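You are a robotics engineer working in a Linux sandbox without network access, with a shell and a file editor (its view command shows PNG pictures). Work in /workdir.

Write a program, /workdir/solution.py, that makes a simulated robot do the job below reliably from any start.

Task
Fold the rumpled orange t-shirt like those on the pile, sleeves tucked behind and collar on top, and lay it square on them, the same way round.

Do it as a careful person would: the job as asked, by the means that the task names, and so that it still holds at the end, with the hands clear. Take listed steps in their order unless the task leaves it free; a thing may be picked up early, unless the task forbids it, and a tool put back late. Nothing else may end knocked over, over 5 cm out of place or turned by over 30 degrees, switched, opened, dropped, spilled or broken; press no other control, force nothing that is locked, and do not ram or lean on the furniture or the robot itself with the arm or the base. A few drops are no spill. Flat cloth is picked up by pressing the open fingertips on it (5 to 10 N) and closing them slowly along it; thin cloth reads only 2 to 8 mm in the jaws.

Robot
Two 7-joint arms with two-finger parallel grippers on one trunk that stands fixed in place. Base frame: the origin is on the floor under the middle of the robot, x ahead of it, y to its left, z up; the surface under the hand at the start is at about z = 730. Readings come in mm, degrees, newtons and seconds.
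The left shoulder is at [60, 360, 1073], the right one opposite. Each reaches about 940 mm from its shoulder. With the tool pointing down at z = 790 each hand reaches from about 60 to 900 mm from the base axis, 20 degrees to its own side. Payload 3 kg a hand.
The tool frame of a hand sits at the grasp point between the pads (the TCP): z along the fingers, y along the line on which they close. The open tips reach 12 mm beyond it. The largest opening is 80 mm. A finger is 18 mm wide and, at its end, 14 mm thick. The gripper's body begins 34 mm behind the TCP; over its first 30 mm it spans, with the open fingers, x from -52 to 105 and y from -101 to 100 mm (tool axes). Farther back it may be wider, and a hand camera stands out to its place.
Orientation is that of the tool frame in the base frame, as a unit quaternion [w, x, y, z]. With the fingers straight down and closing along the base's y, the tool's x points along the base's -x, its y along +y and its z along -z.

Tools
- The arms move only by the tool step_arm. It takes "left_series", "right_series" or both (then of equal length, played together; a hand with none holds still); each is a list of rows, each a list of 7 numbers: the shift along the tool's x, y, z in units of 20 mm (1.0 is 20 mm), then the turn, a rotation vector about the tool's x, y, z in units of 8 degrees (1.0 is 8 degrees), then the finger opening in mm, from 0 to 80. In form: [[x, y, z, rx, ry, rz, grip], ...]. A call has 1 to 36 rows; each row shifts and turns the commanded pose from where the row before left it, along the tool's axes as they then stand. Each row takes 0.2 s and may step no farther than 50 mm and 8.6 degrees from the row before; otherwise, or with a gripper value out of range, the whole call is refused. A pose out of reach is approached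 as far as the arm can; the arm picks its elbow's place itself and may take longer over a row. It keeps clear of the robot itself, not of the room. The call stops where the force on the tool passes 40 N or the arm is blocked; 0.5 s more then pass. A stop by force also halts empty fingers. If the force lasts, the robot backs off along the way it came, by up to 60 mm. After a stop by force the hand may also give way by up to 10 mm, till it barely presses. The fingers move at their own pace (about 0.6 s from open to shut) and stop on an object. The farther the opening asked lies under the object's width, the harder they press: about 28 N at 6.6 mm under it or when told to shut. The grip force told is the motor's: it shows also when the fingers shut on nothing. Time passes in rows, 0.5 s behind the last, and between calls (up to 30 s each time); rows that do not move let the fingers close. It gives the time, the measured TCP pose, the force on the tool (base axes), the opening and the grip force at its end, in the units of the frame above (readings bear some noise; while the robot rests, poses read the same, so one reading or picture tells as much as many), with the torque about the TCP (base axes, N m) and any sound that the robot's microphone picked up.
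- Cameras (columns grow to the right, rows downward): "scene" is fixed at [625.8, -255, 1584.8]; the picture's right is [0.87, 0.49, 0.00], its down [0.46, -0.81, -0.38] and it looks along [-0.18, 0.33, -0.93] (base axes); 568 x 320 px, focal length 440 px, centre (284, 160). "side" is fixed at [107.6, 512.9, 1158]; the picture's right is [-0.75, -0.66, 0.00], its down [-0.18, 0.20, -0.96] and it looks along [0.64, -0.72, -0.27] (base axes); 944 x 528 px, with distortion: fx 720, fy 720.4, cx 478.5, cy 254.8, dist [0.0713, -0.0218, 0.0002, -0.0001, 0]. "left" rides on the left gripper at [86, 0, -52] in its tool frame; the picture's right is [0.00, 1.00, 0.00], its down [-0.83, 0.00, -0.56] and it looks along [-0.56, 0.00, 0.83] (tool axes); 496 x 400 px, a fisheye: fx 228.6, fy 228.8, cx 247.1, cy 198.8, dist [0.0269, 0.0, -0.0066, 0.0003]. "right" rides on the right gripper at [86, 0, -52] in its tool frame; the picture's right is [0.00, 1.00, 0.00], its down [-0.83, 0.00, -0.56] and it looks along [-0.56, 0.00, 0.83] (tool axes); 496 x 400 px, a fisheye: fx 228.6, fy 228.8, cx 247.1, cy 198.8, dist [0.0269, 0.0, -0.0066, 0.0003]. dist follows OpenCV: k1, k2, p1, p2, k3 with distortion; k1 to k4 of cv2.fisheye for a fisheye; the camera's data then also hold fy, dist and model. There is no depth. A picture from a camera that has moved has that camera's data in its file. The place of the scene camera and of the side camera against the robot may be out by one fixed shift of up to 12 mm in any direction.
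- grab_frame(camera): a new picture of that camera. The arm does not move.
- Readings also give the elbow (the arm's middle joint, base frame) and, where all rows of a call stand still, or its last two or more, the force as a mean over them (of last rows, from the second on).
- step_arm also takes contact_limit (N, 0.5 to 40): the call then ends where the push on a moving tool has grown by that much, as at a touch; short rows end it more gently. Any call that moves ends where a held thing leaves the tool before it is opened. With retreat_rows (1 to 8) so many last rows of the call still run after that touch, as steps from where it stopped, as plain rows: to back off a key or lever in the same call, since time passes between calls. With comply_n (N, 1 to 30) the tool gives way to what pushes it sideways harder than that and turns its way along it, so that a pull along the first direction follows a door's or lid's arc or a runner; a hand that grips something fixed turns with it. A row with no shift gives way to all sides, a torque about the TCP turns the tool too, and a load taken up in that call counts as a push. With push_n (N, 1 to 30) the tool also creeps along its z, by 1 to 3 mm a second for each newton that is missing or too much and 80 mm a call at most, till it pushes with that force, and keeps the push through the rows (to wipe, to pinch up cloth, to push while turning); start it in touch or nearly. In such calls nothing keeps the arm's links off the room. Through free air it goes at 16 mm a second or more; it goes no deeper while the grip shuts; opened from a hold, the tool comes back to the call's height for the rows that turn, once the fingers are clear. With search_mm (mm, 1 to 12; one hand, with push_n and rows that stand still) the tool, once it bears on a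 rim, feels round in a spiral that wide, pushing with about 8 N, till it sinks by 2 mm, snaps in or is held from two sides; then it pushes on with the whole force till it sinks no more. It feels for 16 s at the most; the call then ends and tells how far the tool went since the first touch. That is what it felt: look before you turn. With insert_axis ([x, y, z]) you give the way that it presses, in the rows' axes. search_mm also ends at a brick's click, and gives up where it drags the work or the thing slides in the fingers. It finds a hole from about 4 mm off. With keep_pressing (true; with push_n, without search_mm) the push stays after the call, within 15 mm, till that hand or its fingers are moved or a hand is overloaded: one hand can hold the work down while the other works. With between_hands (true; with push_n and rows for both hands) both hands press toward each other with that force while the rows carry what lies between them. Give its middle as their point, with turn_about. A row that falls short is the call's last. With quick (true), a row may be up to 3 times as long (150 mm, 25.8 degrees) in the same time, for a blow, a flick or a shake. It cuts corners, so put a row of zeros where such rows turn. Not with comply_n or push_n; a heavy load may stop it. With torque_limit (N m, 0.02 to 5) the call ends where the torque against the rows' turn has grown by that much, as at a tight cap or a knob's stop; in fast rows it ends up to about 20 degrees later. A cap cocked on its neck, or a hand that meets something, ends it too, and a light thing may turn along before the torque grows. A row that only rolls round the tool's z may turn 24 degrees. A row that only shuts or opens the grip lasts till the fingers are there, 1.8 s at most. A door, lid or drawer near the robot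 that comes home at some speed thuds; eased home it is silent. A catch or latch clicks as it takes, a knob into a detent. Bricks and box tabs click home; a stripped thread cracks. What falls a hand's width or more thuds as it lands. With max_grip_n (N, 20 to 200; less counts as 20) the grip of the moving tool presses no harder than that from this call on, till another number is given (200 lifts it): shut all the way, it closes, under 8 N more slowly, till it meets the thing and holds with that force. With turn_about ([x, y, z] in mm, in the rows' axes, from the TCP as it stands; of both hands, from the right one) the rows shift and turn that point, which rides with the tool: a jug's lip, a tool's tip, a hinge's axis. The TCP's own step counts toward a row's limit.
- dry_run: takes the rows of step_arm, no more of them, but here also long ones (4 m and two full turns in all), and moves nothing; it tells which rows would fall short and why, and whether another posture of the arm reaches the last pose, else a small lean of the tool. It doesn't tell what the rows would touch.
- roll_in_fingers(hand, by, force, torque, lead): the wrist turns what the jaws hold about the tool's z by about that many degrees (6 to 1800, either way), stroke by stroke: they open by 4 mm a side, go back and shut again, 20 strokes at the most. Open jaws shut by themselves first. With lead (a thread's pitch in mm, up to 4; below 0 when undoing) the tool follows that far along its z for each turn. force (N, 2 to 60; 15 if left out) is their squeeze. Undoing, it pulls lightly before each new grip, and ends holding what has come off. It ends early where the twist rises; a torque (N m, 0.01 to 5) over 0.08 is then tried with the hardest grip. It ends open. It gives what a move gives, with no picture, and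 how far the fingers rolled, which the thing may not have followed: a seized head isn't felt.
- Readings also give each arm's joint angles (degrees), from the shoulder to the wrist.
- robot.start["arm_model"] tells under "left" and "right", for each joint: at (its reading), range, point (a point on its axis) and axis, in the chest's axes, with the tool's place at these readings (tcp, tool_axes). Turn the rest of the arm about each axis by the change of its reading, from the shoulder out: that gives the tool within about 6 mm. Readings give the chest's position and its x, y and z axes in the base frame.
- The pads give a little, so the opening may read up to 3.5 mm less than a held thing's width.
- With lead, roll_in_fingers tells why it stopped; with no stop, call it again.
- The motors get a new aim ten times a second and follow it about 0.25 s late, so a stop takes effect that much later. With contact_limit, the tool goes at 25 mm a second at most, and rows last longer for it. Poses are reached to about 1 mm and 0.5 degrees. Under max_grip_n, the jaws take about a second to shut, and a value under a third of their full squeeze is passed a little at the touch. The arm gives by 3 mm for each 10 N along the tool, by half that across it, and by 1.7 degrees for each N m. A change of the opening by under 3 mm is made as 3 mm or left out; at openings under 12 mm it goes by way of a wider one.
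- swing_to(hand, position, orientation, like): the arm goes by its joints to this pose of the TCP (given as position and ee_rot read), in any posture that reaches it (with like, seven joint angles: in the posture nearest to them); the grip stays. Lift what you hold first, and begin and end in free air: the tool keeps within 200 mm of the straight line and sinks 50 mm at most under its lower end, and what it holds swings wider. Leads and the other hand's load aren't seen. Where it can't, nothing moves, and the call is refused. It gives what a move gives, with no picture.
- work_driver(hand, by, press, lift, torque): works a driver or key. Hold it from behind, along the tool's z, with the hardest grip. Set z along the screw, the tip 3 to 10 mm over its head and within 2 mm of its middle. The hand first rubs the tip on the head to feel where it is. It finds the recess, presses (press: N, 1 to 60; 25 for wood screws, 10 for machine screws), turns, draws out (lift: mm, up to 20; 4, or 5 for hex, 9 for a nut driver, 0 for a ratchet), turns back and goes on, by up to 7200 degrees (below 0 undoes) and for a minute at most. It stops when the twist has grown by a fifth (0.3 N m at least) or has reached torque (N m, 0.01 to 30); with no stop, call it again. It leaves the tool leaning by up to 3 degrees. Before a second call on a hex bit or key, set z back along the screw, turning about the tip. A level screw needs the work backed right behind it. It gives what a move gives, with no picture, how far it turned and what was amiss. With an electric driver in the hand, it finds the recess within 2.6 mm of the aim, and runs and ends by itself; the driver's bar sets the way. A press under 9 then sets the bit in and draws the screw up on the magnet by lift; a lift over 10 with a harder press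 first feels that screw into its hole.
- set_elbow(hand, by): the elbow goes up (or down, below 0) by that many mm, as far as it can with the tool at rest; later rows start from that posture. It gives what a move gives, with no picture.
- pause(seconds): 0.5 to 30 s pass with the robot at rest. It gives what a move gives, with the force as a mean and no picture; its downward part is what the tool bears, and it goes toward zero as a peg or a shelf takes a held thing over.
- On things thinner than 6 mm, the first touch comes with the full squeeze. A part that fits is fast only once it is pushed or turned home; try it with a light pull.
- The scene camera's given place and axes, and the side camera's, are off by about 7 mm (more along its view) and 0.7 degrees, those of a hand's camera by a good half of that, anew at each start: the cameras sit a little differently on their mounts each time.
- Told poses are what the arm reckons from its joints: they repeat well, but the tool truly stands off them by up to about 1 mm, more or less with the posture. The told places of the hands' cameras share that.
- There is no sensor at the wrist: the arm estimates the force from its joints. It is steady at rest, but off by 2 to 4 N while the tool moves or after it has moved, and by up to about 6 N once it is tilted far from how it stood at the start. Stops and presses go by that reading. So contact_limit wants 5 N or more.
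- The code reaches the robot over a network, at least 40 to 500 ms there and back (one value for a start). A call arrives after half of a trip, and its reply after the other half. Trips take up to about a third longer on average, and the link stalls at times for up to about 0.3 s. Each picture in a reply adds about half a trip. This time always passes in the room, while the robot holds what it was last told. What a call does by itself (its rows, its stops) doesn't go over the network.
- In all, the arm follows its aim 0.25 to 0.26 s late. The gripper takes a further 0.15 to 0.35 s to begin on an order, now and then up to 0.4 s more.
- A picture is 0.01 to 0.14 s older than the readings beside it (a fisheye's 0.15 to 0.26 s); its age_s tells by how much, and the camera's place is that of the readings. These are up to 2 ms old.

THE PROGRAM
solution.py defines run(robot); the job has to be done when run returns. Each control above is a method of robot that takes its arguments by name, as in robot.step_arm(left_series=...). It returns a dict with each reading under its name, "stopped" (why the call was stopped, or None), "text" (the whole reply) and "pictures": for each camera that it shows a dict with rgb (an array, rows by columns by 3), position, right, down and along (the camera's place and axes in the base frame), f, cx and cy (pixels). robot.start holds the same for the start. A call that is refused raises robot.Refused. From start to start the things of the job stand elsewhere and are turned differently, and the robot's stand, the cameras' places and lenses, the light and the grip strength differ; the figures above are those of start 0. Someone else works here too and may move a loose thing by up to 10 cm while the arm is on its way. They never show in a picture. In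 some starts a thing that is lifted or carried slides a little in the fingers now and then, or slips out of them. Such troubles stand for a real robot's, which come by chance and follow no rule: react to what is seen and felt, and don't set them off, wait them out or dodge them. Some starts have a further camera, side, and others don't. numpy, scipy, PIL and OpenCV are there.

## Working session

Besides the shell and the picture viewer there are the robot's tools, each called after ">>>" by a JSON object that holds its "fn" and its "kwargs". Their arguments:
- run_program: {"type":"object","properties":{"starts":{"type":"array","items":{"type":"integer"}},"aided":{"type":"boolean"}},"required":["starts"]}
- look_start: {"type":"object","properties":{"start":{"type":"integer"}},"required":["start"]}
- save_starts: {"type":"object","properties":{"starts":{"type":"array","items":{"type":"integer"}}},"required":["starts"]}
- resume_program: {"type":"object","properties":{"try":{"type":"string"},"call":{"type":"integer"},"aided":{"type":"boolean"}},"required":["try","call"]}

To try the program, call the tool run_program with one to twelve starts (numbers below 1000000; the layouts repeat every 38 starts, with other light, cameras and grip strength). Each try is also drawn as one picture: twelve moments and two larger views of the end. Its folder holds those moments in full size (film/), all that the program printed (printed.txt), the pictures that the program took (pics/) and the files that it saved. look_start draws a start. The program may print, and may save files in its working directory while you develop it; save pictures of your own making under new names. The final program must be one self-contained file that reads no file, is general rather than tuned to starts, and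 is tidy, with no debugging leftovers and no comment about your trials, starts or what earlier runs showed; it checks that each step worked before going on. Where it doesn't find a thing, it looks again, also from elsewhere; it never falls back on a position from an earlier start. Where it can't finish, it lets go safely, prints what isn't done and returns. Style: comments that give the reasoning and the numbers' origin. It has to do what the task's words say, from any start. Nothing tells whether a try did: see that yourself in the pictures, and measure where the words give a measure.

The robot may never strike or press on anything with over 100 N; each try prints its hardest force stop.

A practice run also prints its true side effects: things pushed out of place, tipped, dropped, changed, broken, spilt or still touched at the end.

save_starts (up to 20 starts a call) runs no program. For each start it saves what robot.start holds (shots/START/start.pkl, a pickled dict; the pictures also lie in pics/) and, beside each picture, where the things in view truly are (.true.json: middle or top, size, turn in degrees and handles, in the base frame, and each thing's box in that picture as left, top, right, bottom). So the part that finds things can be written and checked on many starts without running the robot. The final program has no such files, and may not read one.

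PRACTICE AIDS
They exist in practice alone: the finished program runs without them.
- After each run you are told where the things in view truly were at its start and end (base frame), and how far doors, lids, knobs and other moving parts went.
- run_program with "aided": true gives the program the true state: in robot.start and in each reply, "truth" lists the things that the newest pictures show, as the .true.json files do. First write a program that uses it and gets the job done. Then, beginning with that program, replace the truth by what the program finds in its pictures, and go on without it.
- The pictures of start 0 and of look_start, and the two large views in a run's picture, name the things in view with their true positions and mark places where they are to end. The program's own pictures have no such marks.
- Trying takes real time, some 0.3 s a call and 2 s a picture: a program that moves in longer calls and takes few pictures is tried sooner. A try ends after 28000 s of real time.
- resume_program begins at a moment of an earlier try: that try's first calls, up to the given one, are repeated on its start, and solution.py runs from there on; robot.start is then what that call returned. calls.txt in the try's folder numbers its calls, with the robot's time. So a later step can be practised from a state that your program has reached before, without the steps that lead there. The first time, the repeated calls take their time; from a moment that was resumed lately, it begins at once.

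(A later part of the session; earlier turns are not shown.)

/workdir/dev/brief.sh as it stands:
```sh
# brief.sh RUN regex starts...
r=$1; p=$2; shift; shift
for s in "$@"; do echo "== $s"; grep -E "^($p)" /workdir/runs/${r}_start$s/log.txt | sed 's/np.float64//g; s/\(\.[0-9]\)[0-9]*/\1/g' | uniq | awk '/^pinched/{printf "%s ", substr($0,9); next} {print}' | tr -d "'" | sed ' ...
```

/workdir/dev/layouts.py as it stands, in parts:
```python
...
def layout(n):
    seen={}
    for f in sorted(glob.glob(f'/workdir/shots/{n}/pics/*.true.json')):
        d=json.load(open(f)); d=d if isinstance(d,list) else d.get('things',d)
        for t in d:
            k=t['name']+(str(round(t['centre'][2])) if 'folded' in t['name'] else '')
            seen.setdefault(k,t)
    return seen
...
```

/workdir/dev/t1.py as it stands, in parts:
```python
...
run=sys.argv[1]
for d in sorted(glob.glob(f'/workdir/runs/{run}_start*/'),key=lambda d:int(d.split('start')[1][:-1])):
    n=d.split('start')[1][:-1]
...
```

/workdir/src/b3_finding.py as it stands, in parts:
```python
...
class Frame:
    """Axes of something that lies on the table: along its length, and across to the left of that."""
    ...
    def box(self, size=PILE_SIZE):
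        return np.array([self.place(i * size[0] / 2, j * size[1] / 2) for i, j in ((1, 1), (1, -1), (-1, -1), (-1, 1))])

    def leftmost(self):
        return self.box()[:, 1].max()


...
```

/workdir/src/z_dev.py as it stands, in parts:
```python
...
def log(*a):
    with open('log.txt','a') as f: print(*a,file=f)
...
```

View /workdir/view/a.jpg

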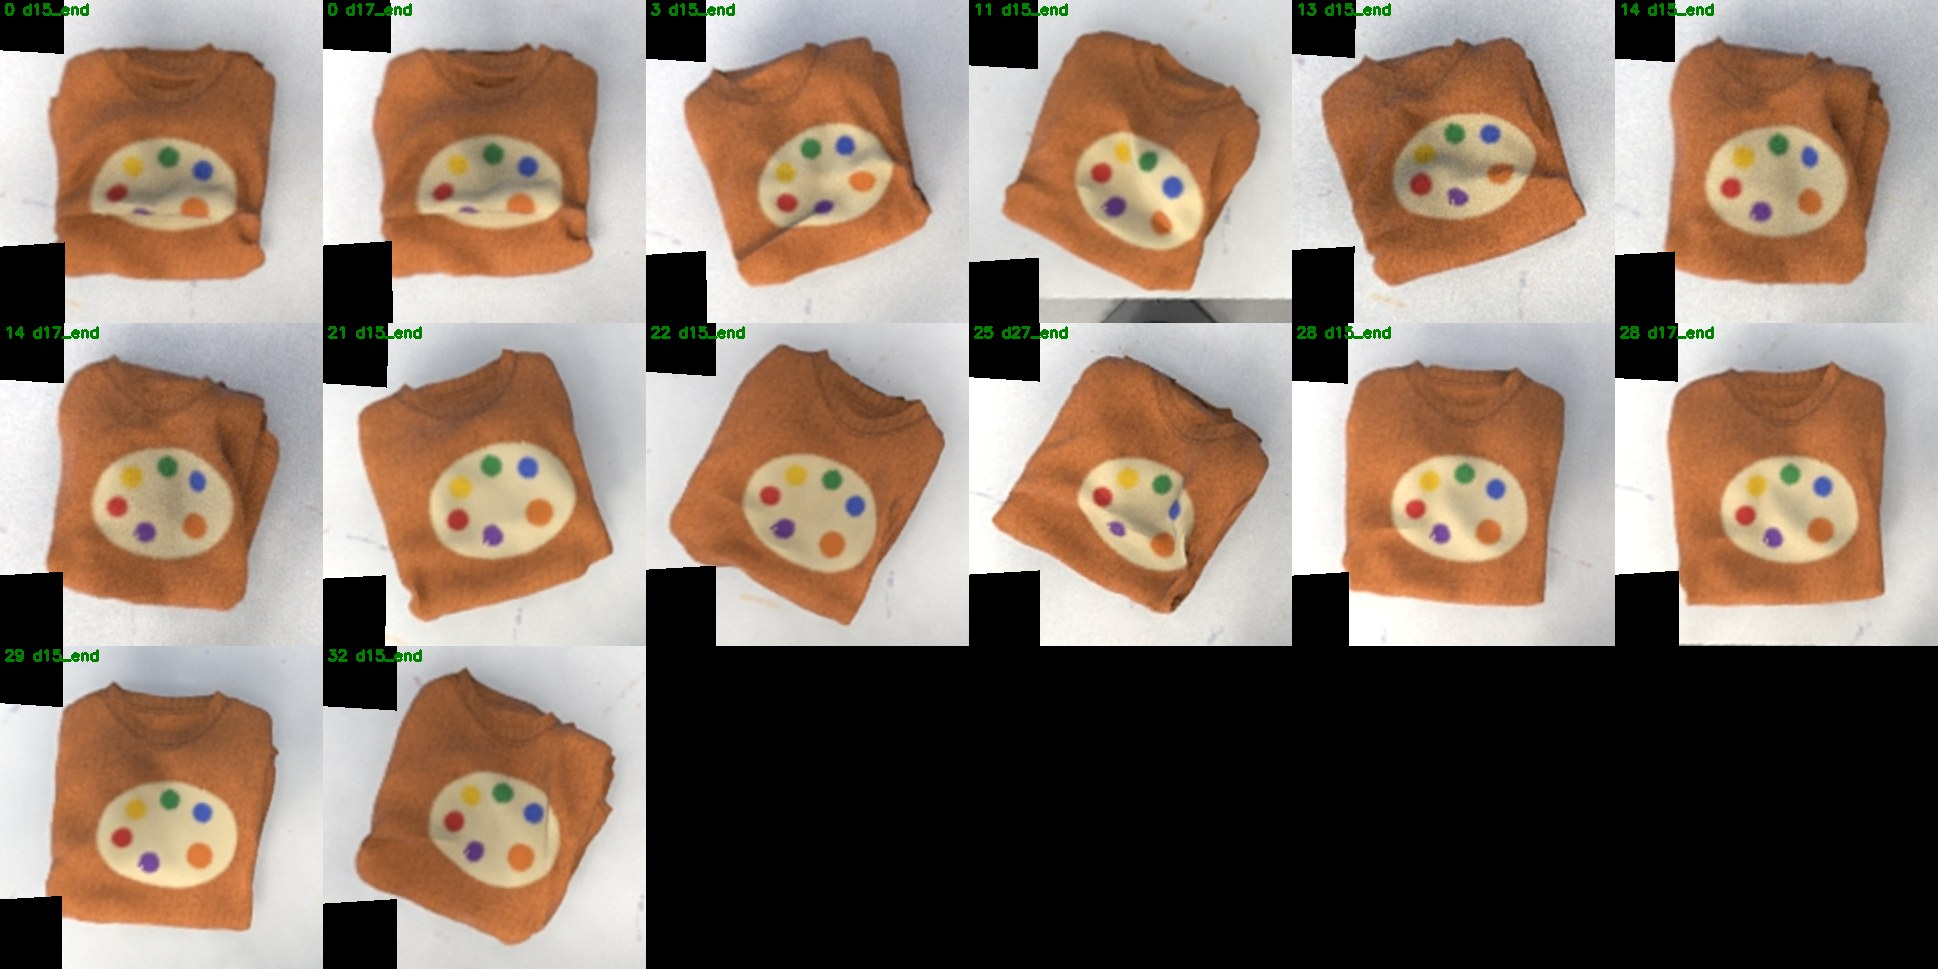

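View /workdir/start0/pics/000_side.png

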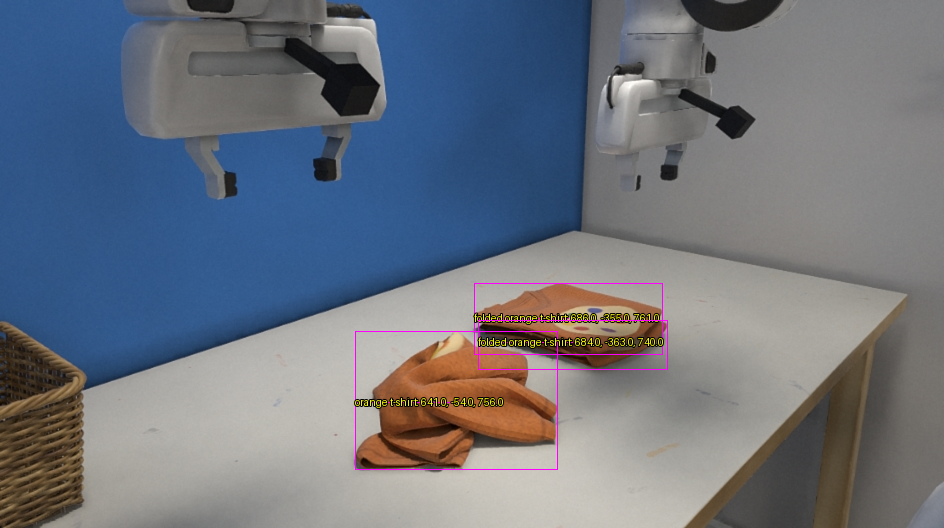

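```bash
cd /workdir; cat dev/basket.py | head -40; python3 - <<'E'
import pickle
L=pickle.load(open('dev/layouts.pkl','rb'))
print(type(L)); k=list(L)[0] if isinstance(L,dict) else 0
print(L[k])
E
```

```text
import sys,pickle,numpy as np
sys.path.insert(0,'/workdir/dev')
from layouts import layout
exec(open('/workdir/src/a_motion.py').read()+open('/workdir/src/b_vision.py').read()+open('/workdir/src/b2_shape.py').read()+open('/workdir/src/b3_finding.py').read())
L=pickle.load(open('dev/layouts.pkl','rb'))
rows=[]
for n,(near,c,a) in L.items():
    s=layout(n); p=Frame(c,a)
    b=[t for k,t in s.items() if 'basket' in k]
    others=[k for k in s if 'basket' not in k and 't-shirt' not in k]
    txt=''
    if b:
        t=b[0]; f=Frame(t['centre'][:2],t['yaw']); box=f.box(np.array(t['size'][:2]))
        txt=f"basket x {box[:,0].min():.0f} (near+{box[:,0].min()-near:.0f}) y {box[:,1].min():.0f}..{box[:,1].max():.0f}  corners {box.round().astype(int).tolist()}"
    rows.append((p.leftmost(),f"{n} near {near:.0f} leftmost {p.leftmost():.0f} yc {p.leftmost()+276:.0f} {txt} {others}"))
for r in sorted(rows): print(r[1])
<class 'dict'>
(np.float64(340.0), [686.0, -355.0], 1.0)
```

```bash
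cd /workdir; python3 dev/sheet.py 023 6 'd\d\d_(lie|diag)' 5 330 0.55; sh dev/brief.sh 023 'near|lie|diag|tail|TROUBLE' 6
```

```text
== 6
near 189.0 pile [ 483. -542.] 10.0 yc 130 xn 237.0
tail [430. -72.] 403
diagonal 600 -136
lie 626 -86 up False length 498 wedge 100 hem 295 True fold [-102, -104, -105, -109, -113, -115, -118, -124] bow 2 span [ 93. 103. 114.] True
lie 531 -87 up True length 435 wedge 110 hem 321 False fold [-102, -103, -103, -104, -104, -103, -105, -105] bow 2 span [ 98. 101. 124.] False
lie 467 -91 up False length 422 wedge 126 hem 262 False fold [-91, -71, -58, -58, -53, -59, -62, -74] bow 19 span [85. 66. 67.] False
TROUBLE the shirt does not lie open [run, work, fold_near_side, __init__]
```

View /workdir/view/a.jpg

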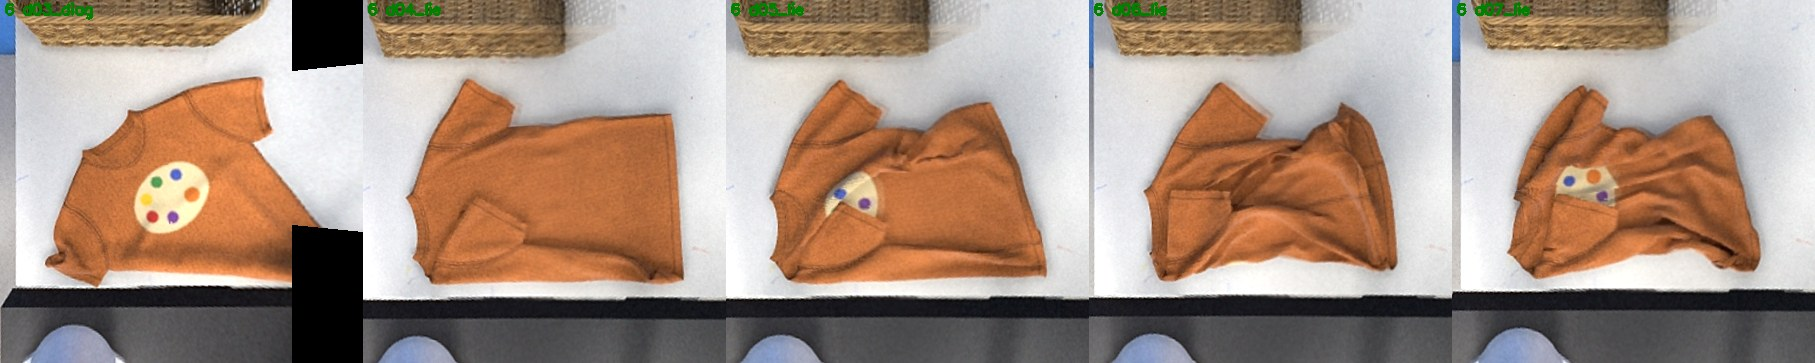

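```bash
cd /workdir; python3 - <<'E'
import sys,pickle,numpy as np
sys.path.insert(0,'/workdir/dev')
from layouts import layout
exec(open('/workdir/src/a_motion.py').read()+open('/workdir/src/b_vision.py').read()+open('/workdir/src/b2_shape.py').read()+open('/workdir/src/b3_finding.py').read())
L=pickle.load(open('dev/layouts.pkl','rb'))
rows=[]
for n,(near,c,a) in L.items():
    s=layout(n); p=Frame(c,a); xn=near+np.clip(330-near,30,48); yc=max(p.leftmost()+339,130,0.37*xn)
    b=[t for k,t in s.items() if 'basket' in k]
    if b:
        t=b[0]; f=Frame(t['centre'][:2],t['yaw']); box=f.box(np.array(t['size'][:2]))
        rows.append((box[:,1].min()-yc,f"{n} near {near:.0f} lm {p.leftmost():.0f} yc {yc:.0f} front xn+{box[:,0].min()-xn:.0f} right yc{box[:,1].min()-yc:+.0f}"))
print('\n'.join(r[1] for r in sorted(rows)))
E
```

```text
3 near 280 lm -281 yc 130 front xn+392 right yc+50
14 near 240 lm -297 yc 130 front xn+382 right yc+100
29 near 238 lm -371 yc 130 front xn+384 right yc+100
8 near 296 lm -127 yc 212 front xn+390 right yc+118
17 near 190 lm -280 yc 130 front xn+382 right yc+150
27 near 294 lm -250 yc 130 front xn+390 right yc+150
10 near 190 lm -197 yc 142 front xn+382 right yc+238
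```

```bash
cd /workdir; for r in 020 021 022 023; do for d in runs/${r}_start*; do echo -n "$(basename $d): "; grep -E '^lie' $d/log.txt | awk '{printf "[%s %s L%s w%s h%s %s %s] ", $2, ($5=="True"?"up":"dn"), $7,$9,$11, ($12=="True"?"S":"n"), ($NF=="True"?"OK":"")}'; echo; done; done
```

```text
020_start38: [573 dn L496 w101 h309 S ] [656 up L492 w101 h266 S ] [588 dn L501 w96 h262 S OK] 
020_start39: [619 dn L491 w98 h319 S ] [629 up L487 w101 h282 S ] [536 dn L489 w98 h282 S OK] 
020_start40: [625 dn L497 w101 h309 S ] [679 up L490 w99 h278 S ] [690 dn L498 w96 h272 S OK] 
020_start44: [616 dn L496 w99 h300 S ] [681 up L486 w108 h270 S ] [572 dn L495 w97 h280 S OK] 
020_start45: [532 dn L483 w100 h305 S ] [506 up L482 w103 h278 S ] [475 dn L485 w101 h272 S OK] 
020_start48: [632 dn L497 w99 h309 S ] [644 up L492 w99 h274 S ] [689 dn L496 w100 h268 S OK] 
020_start49: [617 dn L501 w96 h322 S ] [610 up L490 w99 h286 S ] [651 dn L499 w94 h286 S OK] 
020_start51: [602 dn L495 w103 h312 S ] [626 up L484 w105 h282 S ] [593 dn L493 w97 h276 S OK] 
020_start59: [566 dn L494 w100 h306 S ] [702 up L485 w110 h270 n ] [643 dn L495 w98 h276 S OK] 
020_start64: [555 dn L483 w103 h280 S OK] [572 up L473 w109 h272 n ] [550 dn L482 w98 h274 S OK] 
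020_start66: [498 dn L492 w95 h299 S ] [635 up L484 w105 h273 S ] [595 dn L497 w97 h276 S OK] 
020_start73: [577 dn L490 w99 h292 S ] [506 up L485 w104 h278 S ] [577 dn L490 w100 h272 S OK] 
021_start0: 
021_start1: [583 dn L503 w98 h303 S OK] [682 up L495 w101 h282 S ] [650 dn L502 w98 h278 S OK] 
021_start10: [553 dn L491 w94 h298 S ] [578 up L480 w98 h266 S ] [588 dn L499 w98 h282 S OK] 
021_start11: [518 dn L486 w101 h306 S ] [618 up L480 w103 h270 S ] [572 dn L492 w100 h278 S OK] 
021_start13: [584 dn L483 w100 h298 S ] [590 up L476 w104 h282 S ] [538 dn L485 w99 h278 S OK] 
021_start2: [518 dn L488 w104 h290 S OK] [660 up L482 w108 h262 S ] [600 dn L492 w101 h262 S OK] 
021_start21: [543 dn L491 w95 h304 S ] [655 up L487 w103 h272 S ] [620 dn L494 w100 h280 S OK] 
021_start26: [543 dn L493 w99 h309 S ] [601 up L502 w99 h280 S ] [641 dn L498 w99 h276 S OK] 
021_start28: [550 dn L498 w97 h307 S ] [579 up L451 w117 h316 n ] [492 dn L483 w93 h248 S ] [458 up L404 w100 h335 n ] [370 dn L438 w93 h264 n ] [457 up L411 w97 h280 n ] 
021_start35: [549 dn L501 w97 h316 S ] [663 up L498 w99 h286 S ] [633 dn L500 w99 h280 S OK] 
021_start6: [627 dn L502 w99 h309 S ] [654 up L497 w102 h270 S ] [547 dn L457 w103 h341 n ] [459 up L470 w98 h265 n ] [432 dn L452 w99 h274 n ] [426 up L457 w97 h260 n ] [402 dn L448 w104 h272 n ] 
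021_start7: [530 dn L500 w99 h311 S ] [639 up L503 w100 h288 S ] [524 dn L469 w112 h334 n ] [500 up L510 w100 h316 S ] [518 dn L466 w110 h342 n ] [641 up L501 w99 h321 S ] [492 dn L475 w144 h280 n ] 
022_start0: 
022_start1: [603 dn L502 w101 h305 S OK] [692 up L494 w98 h282 S ] [567 dn L499 w103 h288 S OK] 
022_start10: [573 dn L495 w99 h317 S ] [642 up L490 w99 h274 S ] [603 dn L496 w97 h278 S OK] 
022_start11: [507 dn L488 w98 h303 S OK] [585 up L478 w99 h272 S ] [553 dn L489 w99 h263 S OK] 
022_start13: [578 dn L482 w102 h306 S ] [603 up L480 w100 h282 S ] [516 dn L483 w98 h282 S OK] 
022_start2: [537 dn L490 w100 h298 S ] [632 up L477 w108 h278 S ] [595 dn L493 w98 h260 S OK] 
022_start21: [578 dn L492 w97 h300 S ] [602 up L479 w107 h278 S ] [602 dn L491 w95 h271 S OK] 
022_start26: [495 dn L489 w100 h306 S ] [661 up L494 w101 h278 S ] [516 dn L498 w100 h268 S OK] 
022_start28: [510 dn L493 w99 h316 S ] [631 up L492 w105 h266 S ] [617 dn L493 w104 h264 S OK] 
022_start35: [588 dn L503 w97 h307 S OK] [672 up L499 w103 h284 S ] [657 dn L498 w102 h291 S OK] 
022_start6: [621 dn L502 w101 h306 S ] [627 up L492 w101 h278 S ] [627 dn L504 w97 h272 S OK] 
022_start7: [558 dn L505 w98 h326 S ] [642 up L495 w97 h294 S ] [646 dn L504 w95 h282 S OK] 
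023_start0: [572 dn L504 w96 h324 S ] [483 up L495 w102 h274 S ] [578 dn L506 w96 h274 S OK] 
023_start11: [486 dn L488 w98 h296 S OK] [584 up L479 w101 h268 S ] [468 dn L480 w95 h286 S OK] 
023_start13: [512 dn L482 w100 h296 S ] [569 up L478 w105 h280 S ] [553 dn L485 w98 h284 S OK] 
023_start14: [582 dn L493 w100 h292 S OK] [638 up L487 w103 h285 S ] [602 dn L495 w99 h276 S OK] 
023_start21: [536 dn L490 w96 h324 S ] [656 up L481 w100 h266 S ] [612 dn L495 w100 h278 S OK] 
023_start22: [545 dn L496 w97 h314 S ] [683 up L484 w101 h284 S ] [630 dn L495 w95 h290 S OK] 
023_start25: [513 dn L485 w99 h276 S OK] [580 up L479 w101 h268 S ] [513 dn L483 w97 h268 S OK] 
023_start28: [560 dn L496 w100 h296 S OK] [701 up L491 w107 h279 S ] [600 dn L502 w100 h270 S OK] 
023_start29: [602 dn L496 w102 h291 S OK] [708 up L488 w98 h284 S ] [680 dn L494 w99 h270 S OK] 
023_start3: [614 dn L489 w99 h315 S ] [547 up L476 w100 h262 S ] [598 dn L486 w98 h266 S OK] 
023_start32: [587 dn L493 w99 h292 S OK] [620 up L476 w103 h278 S ] [619 dn L489 w101 h271 S OK] 
023_start6: [626 dn L498 w100 h295 S OK] [531 up L435 w110 h321 n ] [467 dn L422 w126 h262 n ] 
```

```bash
cd /workdir; awk '/^lie/{c++} c==1' runs/023_start6/log.txt | cut -c1-260; python3 dev/sheet.py 021 6,7,28 'd\d\d_lie' 7 330 0.42
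```

```text
lie 626 -86 up False length 498 wedge 100 hem 295 True fold [-102, -104, -105, -109, -113, -115, -118, -124] bow 2 span [ 93. 103. 114.] True
#33 [853s t=89.8] step 6  | l [446,336,876] F[1,-1,0] w36.4 q[64,-9,-64,158,-18,27,-70] | r [474,-88,875] F[-1,0,0] w35.7 q[26,12,7,136,1,35,-62] 
#34 [857s t=92.7] swin 0 {'hand': 'left'} | l [445,337,875] F[0,0,0] w36.4 q[6,-4,-3,159,0,25,-82] 
#35 dry every row is in reach
PERFORM turn_over 36 {(0.0, 0.0): inf}
#36 [860s t=94.5] step 3  | l [444,335,794] F[0,0,1] w36.4 q[6,12,-2,157,2,11,-84] | r [476,-88,794] F[0,0,2] w35.7 q[26,23,6,135,-3,24,-60] 
#37 [867s t=96.5] step 6  | l [446,336,746] F[1,0,1] w36.4 q[4,23,0,155,3,2,-85] | r [475,-87,747] F[-1,-1,2] w35.7 q[27,31,5,133,-4,19,-59] 
#38 [931s t=103.0] step 4 {'push_n': 7.0} | l [446,336,745] F[-2,1,8] w4.6 q[4,23,0,154,2,2,-84] | r [476,-88,746] F[0,2,7] w3.0 q[27,31,5,133,-4,19,-59] 
pinched {'left': 4.6, 'right': 3.0}
#39 [975s t=107.5] step 18  | l [702,322,1141] F[0,0,0] w4.5 q[7,15,-4,88,0,77,-86] | r [703,-105,1141] F[-2,1,0] w2.5 q[18,29,5,67,-2,87,-68] 
#40 [1022s t=111.7] step 17  | l [245,325,759] F[1,1,0] w4.3 q[10,10,0,171,0,27,-80] | r [245,-104,758] F[1,-1,1] w2.5 q[54,16,-2,167,-5,-3,-32] 
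#41 [1036s t=113.3] step 1  | l [246,323,760] F[-1,1,5] w35.9 q[10,10,0,171,0,27,-79] | r [244,-105,758] F[0,-1,0] w35.5 q[54,16,-2,167,-6,-3,-32] 
#42 [1047s t=116.5] step 12  | l [440,329,1128] F[0,1,-2] w80.0 q[8,-31,-1,140,-6,72,-81] | r [442,-70,1130] F[-2,1,0] w79.6 q[40,-12,-1,123,-4,72,-50] 
#43 pic left corners=[[549,-16,743],[579,269,739],[231,348,740],[236,-116,743]] top_z=765 own_corners=[[300,-106,738],[473,6,732],[583,258,731],[365,264,758]] lies_open=0.73 neck=[324,365,732] 
```

View /workdir/view/a.jpg

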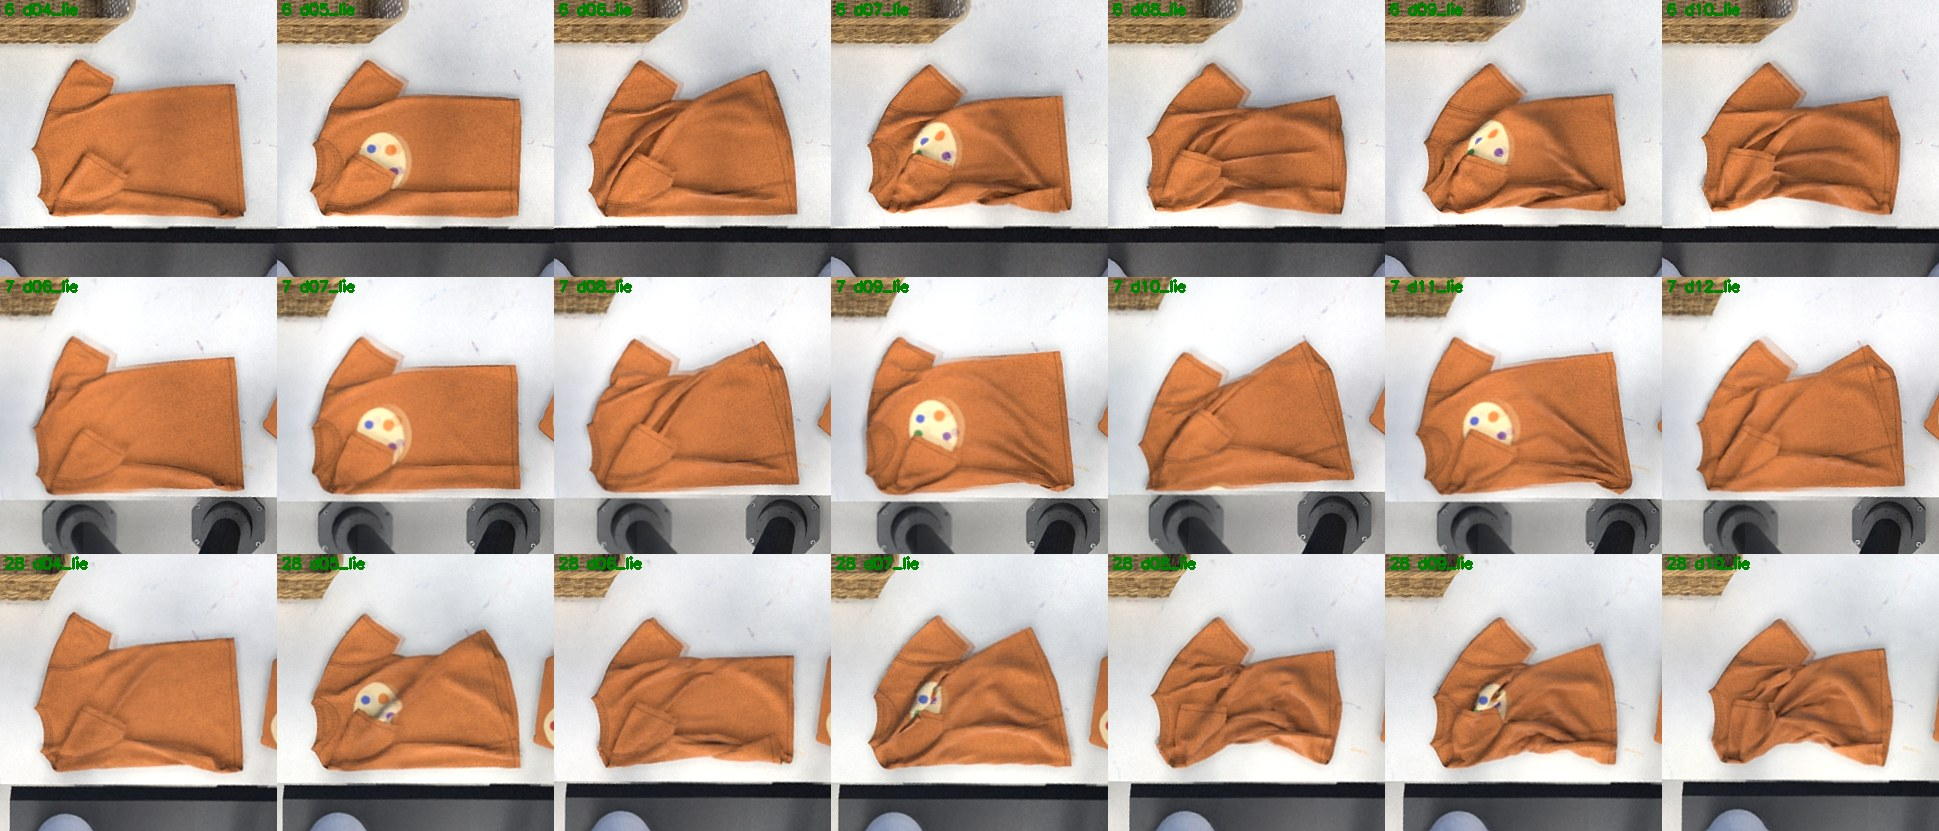

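```bash
cd /workdir; python3 - <<'E'
import glob,re
rows=[]
for d in sorted(glob.glob('runs/02[0-3]_start*')):
    L=open(d+'/log.txt').read().split('\n')
    for i,l in enumerate(L):
        if l.startswith('PERFORM turn_over'):
            seg=[]
            for m in L[i+1:]:
                seg.append(m)
                if m.startswith('lie') or m.startswith('TROUBLE'): break
            p=[k for k,m in enumerate(seg) if m.startswith('pinched')]
            if not p: continue
            ws=[re.findall(r' w([\d.]+)',m) for m in seg[p[-1]+1:p[-1]+3]]
            pr=[re.search(r"'right': ([\d.]+)",seg[k]) for k in p]; pr=[x.group(1) for x in pr if x]
            prev=[m for m in L[:i] if m.startswith('lie')][-1].split()
            last=seg[-1].split()
            if last[0]!='lie' or prev[11]!='True': continue
            rows.append((float(ws[0][1]),pr,ws[0][0],d[5:],'from up' if prev[4]=='True' else 'from dn','L',last[6],'hem',last[10]))
for r in sorted(rows): print(*r)
E
```

```text
2.3 ['2.3'] 4.2 021_start28 from dn L 404 hem 335
2.4 ['2.4'] 3.2 021_start7 from up L 466 hem 342
2.4 ['2.4'] 3.2 021_start7 from up L 469 hem 334
2.4 ['2.4'] 3.2 021_start7 from up L 475 hem 280
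2.4 ['2.6'] 3.2 021_start2 from up L 492 hem 262
2.5 ['2.5'] 3.4 021_start10 from up L 499 hem 282
2.5 ['2.5'] 3.4 021_start6 from up L 457 hem 341
2.5 ['2.5'] 3.6 021_start28 from dn L 451 hem 316
2.5 ['3.0'] 4.5 023_start6 from dn L 435 hem 321
2.7 ['2.0', '2.9'] 3.1 023_start11 from up L 480 hem 286
2.7 ['2.7'] 3.1 020_start45 from dn L 482 hem 278
2.7 ['2.7'] 3.5 021_start35 from up L 500 hem 280
2.7 ['2.9'] 3.4 022_start1 from dn L 494 hem 282
2.8 ['2.8'] 3.2 021_start2 from dn L 482 hem 262
2.8 ['3.0'] 3.5 021_start21 from dn L 487 hem 272
2.8 ['4.7'] 3.4 021_start13 from dn L 476 hem 282
2.9 ['3.1'] 3.1 020_start39 from up L 489 hem 282
3.1 ['3.1'] 3.4 022_start10 from up L 496 hem 278
3.1 ['3.1'] 3.4 022_start13 from up L 483 hem 282
3.1 ['3.1'] 3.6 020_start48 from up L 496 hem 268
3.1 ['3.1'] 4.0 023_start14 from dn L 487 hem 285
3.1 ['3.2'] 3.4 020_start73 from up L 490 hem 272
3.1 ['3.2'] 3.4 022_start11 from dn L 478 hem 272
3.1 ['3.2'] 3.6 020_start73 from dn L 485 hem 278
3.2 ['1.4', '3.6'] 3.2 023_start22 from dn L 484 hem 284
3.2 ['2.2', '3.6'] 3.6 023_start22 from up L 495 hem 290
3.2 ['2.3', '3.5'] 3.2 023_start32 from dn L 476 hem 278
3.2 ['3.2'] 2.8 021_start26 from dn L 502 hem 280
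3.2 ['3.2'] 3.2 022_start35 from dn L 499 hem 284
3.2 ['3.2'] 3.5 020_start64 from dn L 473 hem 272
3.2 ['3.2'] 3.5 021_start35 from dn L 498 hem 286
3.2 ['3.4'] 3.1 022_start11 from up L 489 hem 263
3.2 ['3.4'] 3.1 022_start21 from up L 491 hem 271
3.2 ['3.5'] 3.2 020_start49 from dn L 490 hem 286
3.2 ['3.6'] 3.2 021_start11 from dn L 480 hem 270
3.3 ['3.5'] 3.1 020_start59 from dn L 485 hem 270
3.3 ['3.6'] 4.0 023_start0 from up L 506 hem 274
3.3 ['7.8'] 3.3 020_start40 from dn L 490 hem 278
3.4 ['2.1', '3.4'] 3.1 023_start29 from up L 494 hem 270
3.4 ['3.4'] 3.1 020_start44 from up L 495 hem 280
3.4 ['3.4'] 3.1 023_start21 from up L 495 hem 278
3.4 ['3.4'] 3.2 023_start14 from up L 495 hem 276
3.4 ['3.4'] 3.4 020_start38 from up L 501 hem 262
3.4 ['3.4'] 3.4 020_start44 from dn L 486 hem 270
3.4 ['3.4'] 3.4 021_start1 from up L 502 hem 278
3.4 ['3.4'] 3.4 023_start25 from dn L 479 hem 268
3.4 ['3.4'] 3.6 020_start39 from dn L 487 hem 282
3.4 ['3.4'] 4.0 023_start28 from up L 502 hem 270
3.4 ['3.4'] 4.3 022_start13 from dn L 480 hem 282
3.4 ['3.5'] 3.1 021_start21 from up L 494 hem 280
3.4 ['3.6'] 3.2 023_start11 from dn L 479 hem 268
3.5 ['3.5'] 3.2 023_start32 from up L 489 hem 271
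3.5 ['3.5'] 3.4 020_start38 from dn L 492 hem 266
3.6 ['2.4', '3.8'] 3.4 023_start3 from dn L 476 hem 262
3.6 ['3.6'] 3.2 020_start51 from dn L 484 hem 282
3.6 ['3.6'] 3.2 020_start51 from up L 493 hem 276
3.6 ['3.6'] 3.2 022_start7 from up L 504 hem 282
3.6 ['3.6'] 4.2 021_start26 from up L 498 hem 276
3.6 ['3.6'] 4.4 022_start2 from up L 493 hem 260
3.6 ['3.8'] 3.4 021_start1 from dn L 495 hem 282
3.6 ['4.0'] 4.0 021_start7 from dn L 503 hem 288
3.6 ['6.5'] 3.6 020_start66 from dn L 484 hem 273
3.7 ['4.0'] 3.1 021_start13 from up L 485 hem 278
3.7 ['4.0'] 3.7 023_start13 from dn L 478 hem 280
3.8 ['2.2', '3.8'] 4.3 022_start21 from dn L 479 hem 278
3.8 ['2.7', '3.8'] 2.9 023_start29 from dn L 488 hem 284
3.8 ['2.8', '3.8'] 3.2 023_start3 from up L 486 hem 266
3.8 ['3.8'] 3.4 021_start6 from dn L 497 hem 270
3.8 ['3.8'] 3.4 023_start28 from dn L 491 hem 279
3.8 ['4.1'] 3.2 020_start49 from up L 499 hem 286
3.9 ['2.8', '3.9'] 3.4 023_start25 from up L 483 hem 268
3.9 ['3.9'] 4.4 020_start48 from dn L 492 hem 274
3.9 ['4.1'] 3.1 021_start11 from up L 492 hem 278
3.9 ['4.3'] 3.5 020_start45 from up L 485 hem 272
4.0 ['2.2', '4.0'] 4.3 022_start6 from dn L 492 hem 278
4.0 ['4.0'] 3.3 023_start0 from dn L 495 hem 274
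4.0 ['4.0'] 3.6 022_start28 from dn L 492 hem 266
4.0 ['4.2'] 3.6 022_start26 from up L 498 hem 268
4.1 ['4.1'] 3.3 020_start40 from up L 498 hem 272
4.2 ['2.1', '4.4'] 3.4 022_start1 from up L 499 hem 288
4.2 ['2.1', '4.4'] 3.4 022_start10 from dn L 490 hem 274
4.2 ['2.8', '4.3'] 3.8 023_start21 from dn L 481 hem 266
4.2 ['4.2'] 3.4 021_start10 from dn L 480 hem 266
4.3 ['1.9', '4.3'] 3.0 022_start35 from up L 498 hem 291
4.3 ['4.3'] 2.9 020_start66 from up L 497 hem 276
4.3 ['4.3'] 3.8 022_start6 from up L 504 hem 272
4.4 ['2.8', '4.4'] 3.2 022_start7 from dn L 495 hem 294
4.7 ['4.7'] 3.1 023_start13 from up L 485 hem 284
4.8 ['1.6', '4.8'] 3.4 022_start2 from dn L 477 hem 278
4.8 ['2.2', '5.0'] 4.0 022_start26 from dn L 494 hem 278
5.0 ['2.7', '5.0'] 3.4 022_start28 from up L 493 hem 264
```

```bash
cd /workdir; for s in 0 3 11 13 14 21 22 25 28 29 32; do echo -n "$s $(grep -m1 'sleeve brush' runs/023_start$s/log.txt) "; awk '/^folded/{print prev; print} /top_z/{match($0,/top_z=[0-9]+/); prev=substr($0,RSTART,RLENGTH)}' runs/023_start$s/log.txt | head -4 | sed 's/folded \[[^]]*\]//' | tr '\n' ' '; echo; done; python3 dev/sheet.py 023 0,3,11,13,14,21,22,25,28,29,32 'd\d\d_strip' 4 270 0.88
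```

```text
0 sleeve brush 0 top_z=764  88.5 length 485 widths [199, 203, 207, 211, 209, 217, 221] widest 113 print [] top_z=776  85.3 length 254 widths [217, 216, 216, 220, 217, 220, 222] widest 112 print [] 
3 sleeve brush 1 top_z=766  89.5 length 465 widths [199, 213, 213, 211, 211, 215, 213] widest 110 print [] top_z=773  89.5 length 230 widths [211, 225, 229, 227, 223, 219, 217] widest 117 print [] 
11 sleeve brush 0 top_z=767  88.6 length 465 widths [201, 205, 215, 217, 217, 215, 217] widest 114 print [] top_z=776  83.7 length 235 widths [218, 214, 214, 217, 214, 214, 221] widest 111 print [] 
13 sleeve brush 1 top_z=764  90.9 length 465 widths [207, 208, 213, 215, 213, 211, 215] widest 110 print [] top_z=768  94.5 length 226 widths [223, 223, 220, 219, 222, 221, 218] widest 114 print [] 
14 sleeve brush 2 top_z=777  92.5 length 472 widths [205, 209, 215, 218, 215, 217, 213] widest 112 print [] top_z=777  93.9 length 244 widths [203, 217, 218, 217, 219, 219, 220] widest 111 print [] 
21 sleeve brush 0 top_z=771  90.2 length 473 widths [201, 209, 215, 215, 213, 215, 211] widest 108 print [] top_z=772  90.3 length 236 widths [223, 219, 217, 215, 217, 217, 219] widest 112 print [] 
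22 sleeve brush 1 top_z=775  87.8 length 474 widths [201, 203, 206, 213, 213, 215, 217] widest 109 print [] top_z=781  87.9 length 241 widths [221, 215, 217, 219, 218, 220, 222] widest 111 print [] 
25 sleeve brush 2 top_z=770  92.9 length 465 widths [203, 210, 211, 213, 209, 206, 199] widest 109 print [] top_z=774  95.3 length 231 widths [218, 216, 218, 216, 215, 214, 210] widest 111 print [] 
28 sleeve brush 0 top_z=764  91.0 length 481 widths [201, 205, 213, 215, 213, 215, 217] widest 110 print [] top_z=767  91.5 length 250 widths [211, 211, 213, 217, 219, 221, 219] widest 110 print [] 
29 sleeve brush 1 top_z=763  90.7 length 476 widths [203, 211, 215, 217, 215, 213, 215] widest 111 print [] top_z=771  94.6 length 240 widths [220, 216, 216, 216, 216, 217, 219] widest 111 print [] 
32 sleeve brush 2 top_z=765  91.0 length 470 widths [207, 213, 221, 221, 223, 219, 217] widest 113 print [] top_z=778  93.1 length 242 widths [215, 217, 223, 224, 219, 221, 225] widest 114 print [] 
```

View /workdir/view/a.jpg

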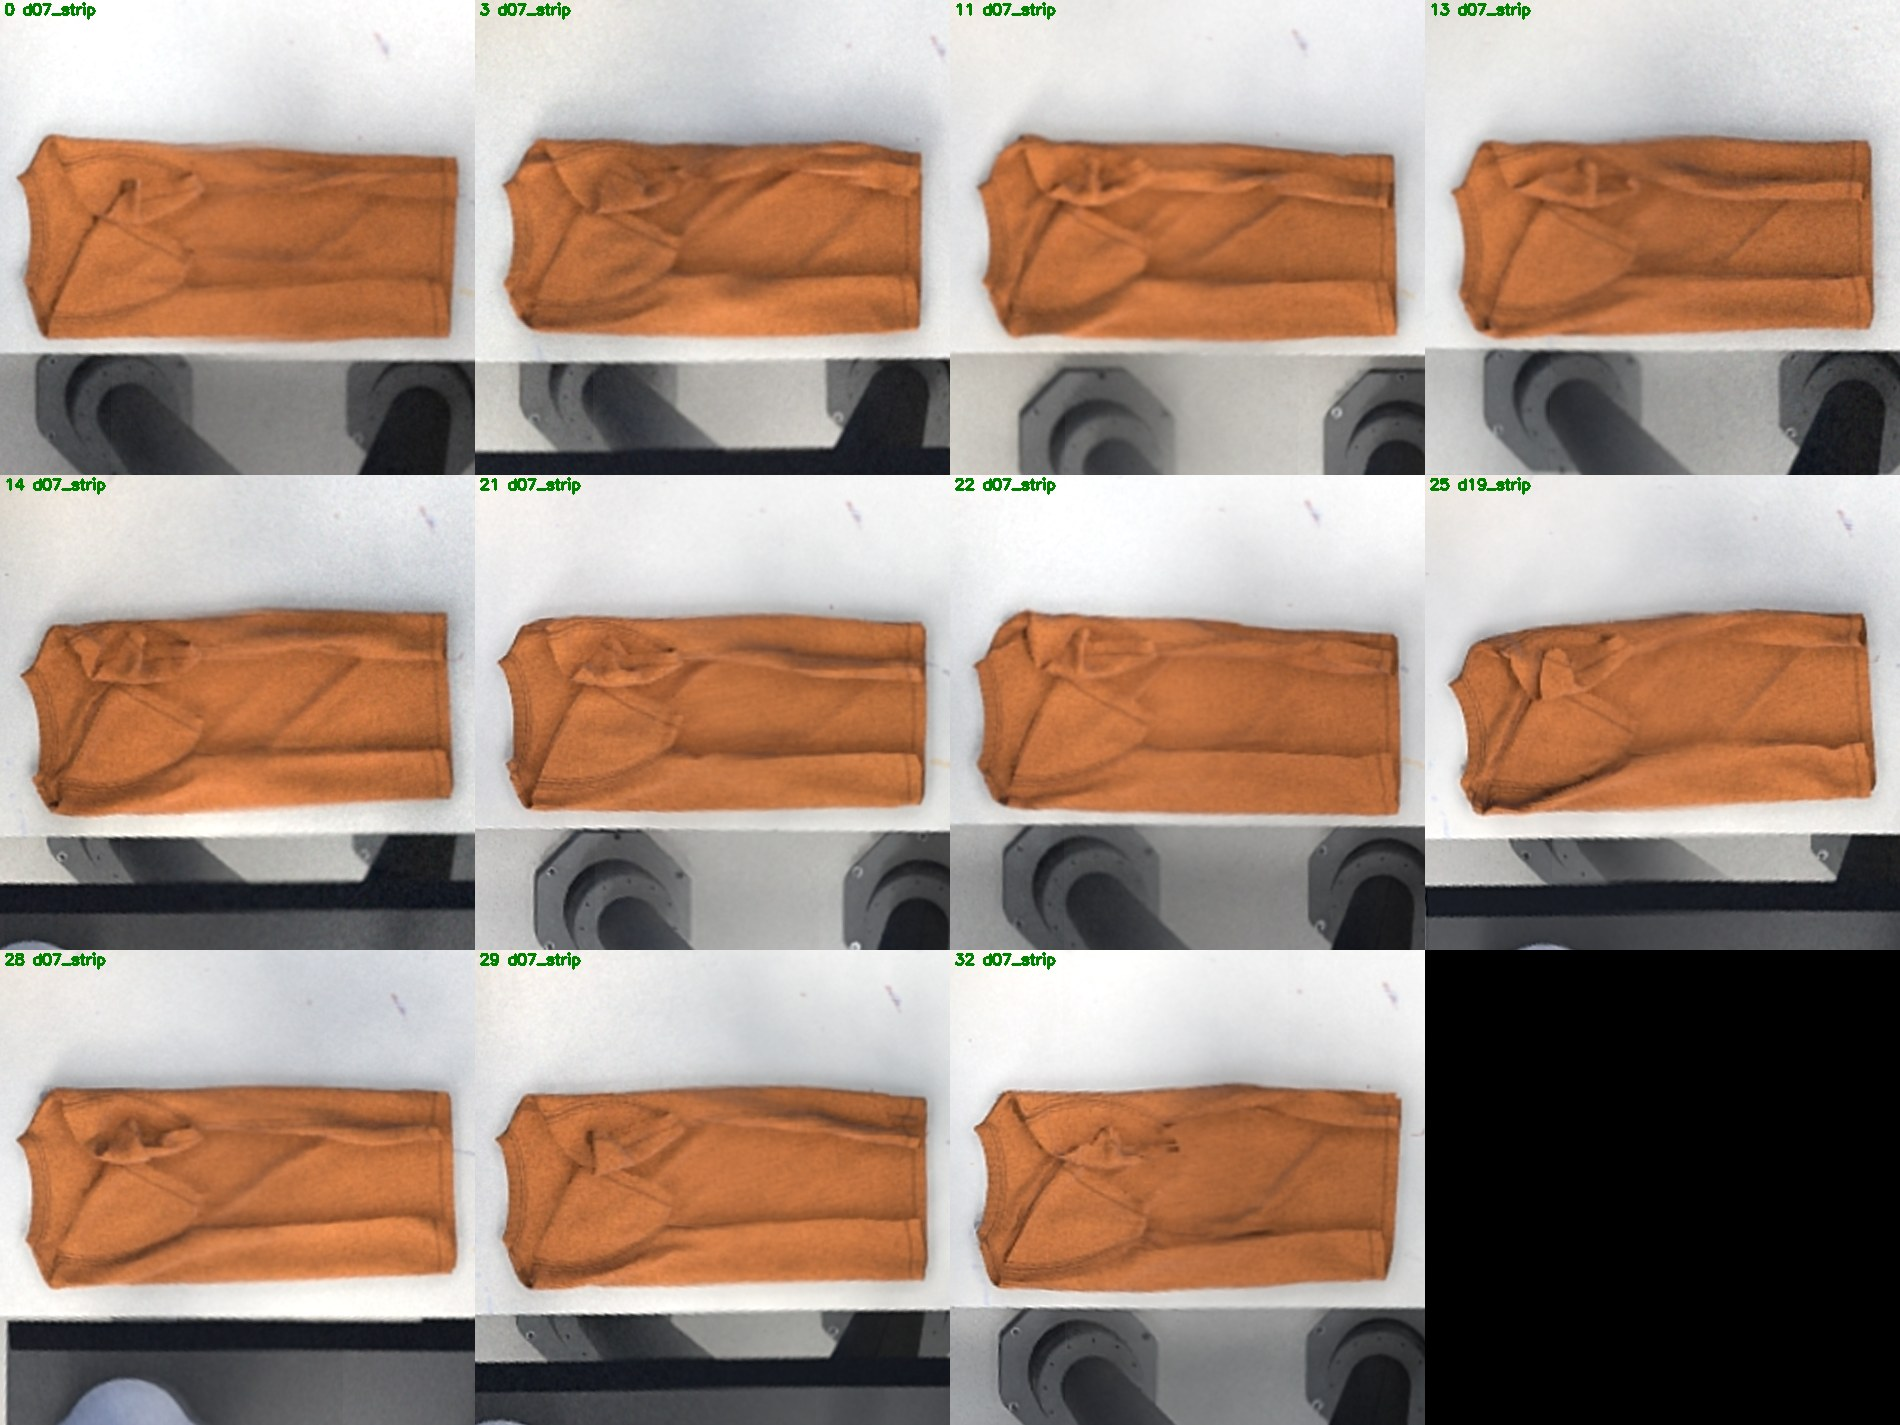

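```bash
cd /workdir; ls runs/023_start*/s*end* runs/023_start*/s*packet* 2>/dev/null | head -40; ls runs/023_start28 runs/023_start28/film | head -60
```

```text
runs/023_start0/s11_packet_side.jpg
runs/023_start0/s13_packet_side.jpg
runs/023_start0/s16_end_side.jpg
runs/023_start0/s18_end_side.jpg
runs/023_start11/s11_packet_side.jpg
runs/023_start11/s13_packet_side.jpg
runs/023_start11/s16_end_side.jpg
runs/023_start13/s11_packet_side.jpg
runs/023_start13/s13_packet_side.jpg
runs/023_start13/s16_end_side.jpg
runs/023_start14/s11_packet_side.jpg
runs/023_start14/s13_packet_side.jpg
runs/023_start14/s16_end_side.jpg
runs/023_start14/s18_end_side.jpg
runs/023_start21/s11_packet_side.jpg
runs/023_start21/s13_packet_side.jpg
runs/023_start21/s16_end_side.jpg
runs/023_start22/s11_packet_side.jpg
runs/023_start22/s13_packet_side.jpg
runs/023_start22/s16_end_side.jpg
runs/023_start25/s23_packet_side.jpg
runs/023_start25/s25_packet_side.jpg
runs/023_start25/s28_end_side.jpg
runs/023_start28/s11_packet_side.jpg
runs/023_start28/s13_packet_side.jpg
runs/023_start28/s16_end_side.jpg
runs/023_start28/s18_end_side.jpg
runs/023_start29/s11_packet_side.jpg
runs/023_start29/s13_packet_side.jpg
runs/023_start29/s16_end_side.jpg
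runs/023_start3/s11_packet_side.jpg
runs/023_start3/s13_packet_side.jpg
runs/023_start3/s16_end_side.jpg
runs/023_start32/s11_packet_side.jpg
runs/023_start32/s13_packet_side.jpg
runs/023_start32/s16_end_side.jpg
runs/023_start28:
calls.txt
d01_heap.pkl
d01_heap.png
d02_tail.pkl
d02_tail.png
d03_diag.pkl
d03_diag.png
d04_lie.pkl
d04_lie.png
d05_lie.pkl
d05_lie.png
d06_lie.pkl
d06_lie.png
d07_strip.pkl
d07_strip.png
d09_hem.pkl
d09_hem.png
d10_packet.pkl
d10_packet.png
d12_packet.pkl
d12_packet.png
d15_end.pkl
d15_end.png
d17_end.pkl
d17_end.png
film
film.png
log.txt
pics
printed.txt
s08_strip_side.jpg
s11_packet_side.jpg
s13_packet_side.jpg
s14_carry_scene.jpg
s14_carry_side.jpg
s16_end_side.jpg
s18_end_side.jpg
solution.py

runs/023_start28/film:
00_0s.png
01_20s.png
02_44s.png
03_67s.png
04_85s.png
05_104s.png
06_135s.png
07_162s.png
08_194s.png
09_237s.png
10_264s.png
11_296s.png
```

```bash
cd /workdir; cat > dev/sides.py <<'E'
"sides.py RUN regex cols [starts]: enlarged crops of the side camera's pictures round the orange things"
import sys,glob,re,cv2,numpy as np
run,pat,cols=sys.argv[1],re.compile(sys.argv[2]),int(sys.argv[3]); ims=[]
ds=sorted(glob.glob(f'/workdir/runs/{run}_start*'),key=lambda d:int(d.split('start')[1]))
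if len(sys.argv)>4: ds=[d for d in ds if d.split('start')[1] in sys.argv[4].split(',')]
for d in ds:
    fs=[f for f in sorted(glob.glob(d+'/s*.jpg')) if pat.search(f)]
    for f in fs[-1:]:
        im=cv2.imread(f); b,g,r=[im[...,k].astype(float)+3 for k in range(3)]
        m=cv2.morphologyEx(((r/g>1.45)&(g/b>1.2)&(r>70)).astype(np.uint8),cv2.MORPH_OPEN,np.ones((5,5)))
        n,lab,st,c=cv2.connectedComponentsWithStats(m)
        if n<2: continue
        x,y,w,h,_=st[1+np.argmax(st[1:,4])]; W=max(w*1.15,h*1.8); k=470/W
        o=cv2.warpAffine(im,np.array([[k,0,235-k*(x+w/2)],[0,k,140-k*(y+h/2)]]),(470,280),flags=cv2.INTER_CUBIC)
        cv2.putText(o,d.split('start')[1]+' '+f.split('/')[-1][:-4],(4,14),0,0.5,(0,160,0),2); ims.append(o)
while len(ims)%cols: ims.append(ims[0]*0)
cv2.imwrite('/workdir/view/a.jpg',np.vstack([np.hstack(ims[i:i+cols]) for i in range(0,len(ims),cols)]),[1,88])
E
python3 dev/sides.py 023 'end_side' 4; grep -h -B1 '^lie' runs/023_start*/log.txt | grep -o 'top_z=[0-9]*' | sort | uniq -c; grep -h 'pic left' runs/023_start28/log.txt | grep -o 'top_z=[0-9]*' | tr '\n' ' '
```

```text
      2 top_z=753
      2 top_z=754
      3 top_z=755
      3 top_z=756
      4 top_z=757
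      2 top_z=758
      4 top_z=759
      5 top_z=760
      1 top_z=761
      1 top_z=763
      3 top_z=764
      1 top_z=765
      3 top_z=766
      1 top_z=769
      1 top_z=773
top_z=810 top_z=783 top_z=764 top_z=755 top_z=753 top_z=764 top_z=920 top_z=767 
```

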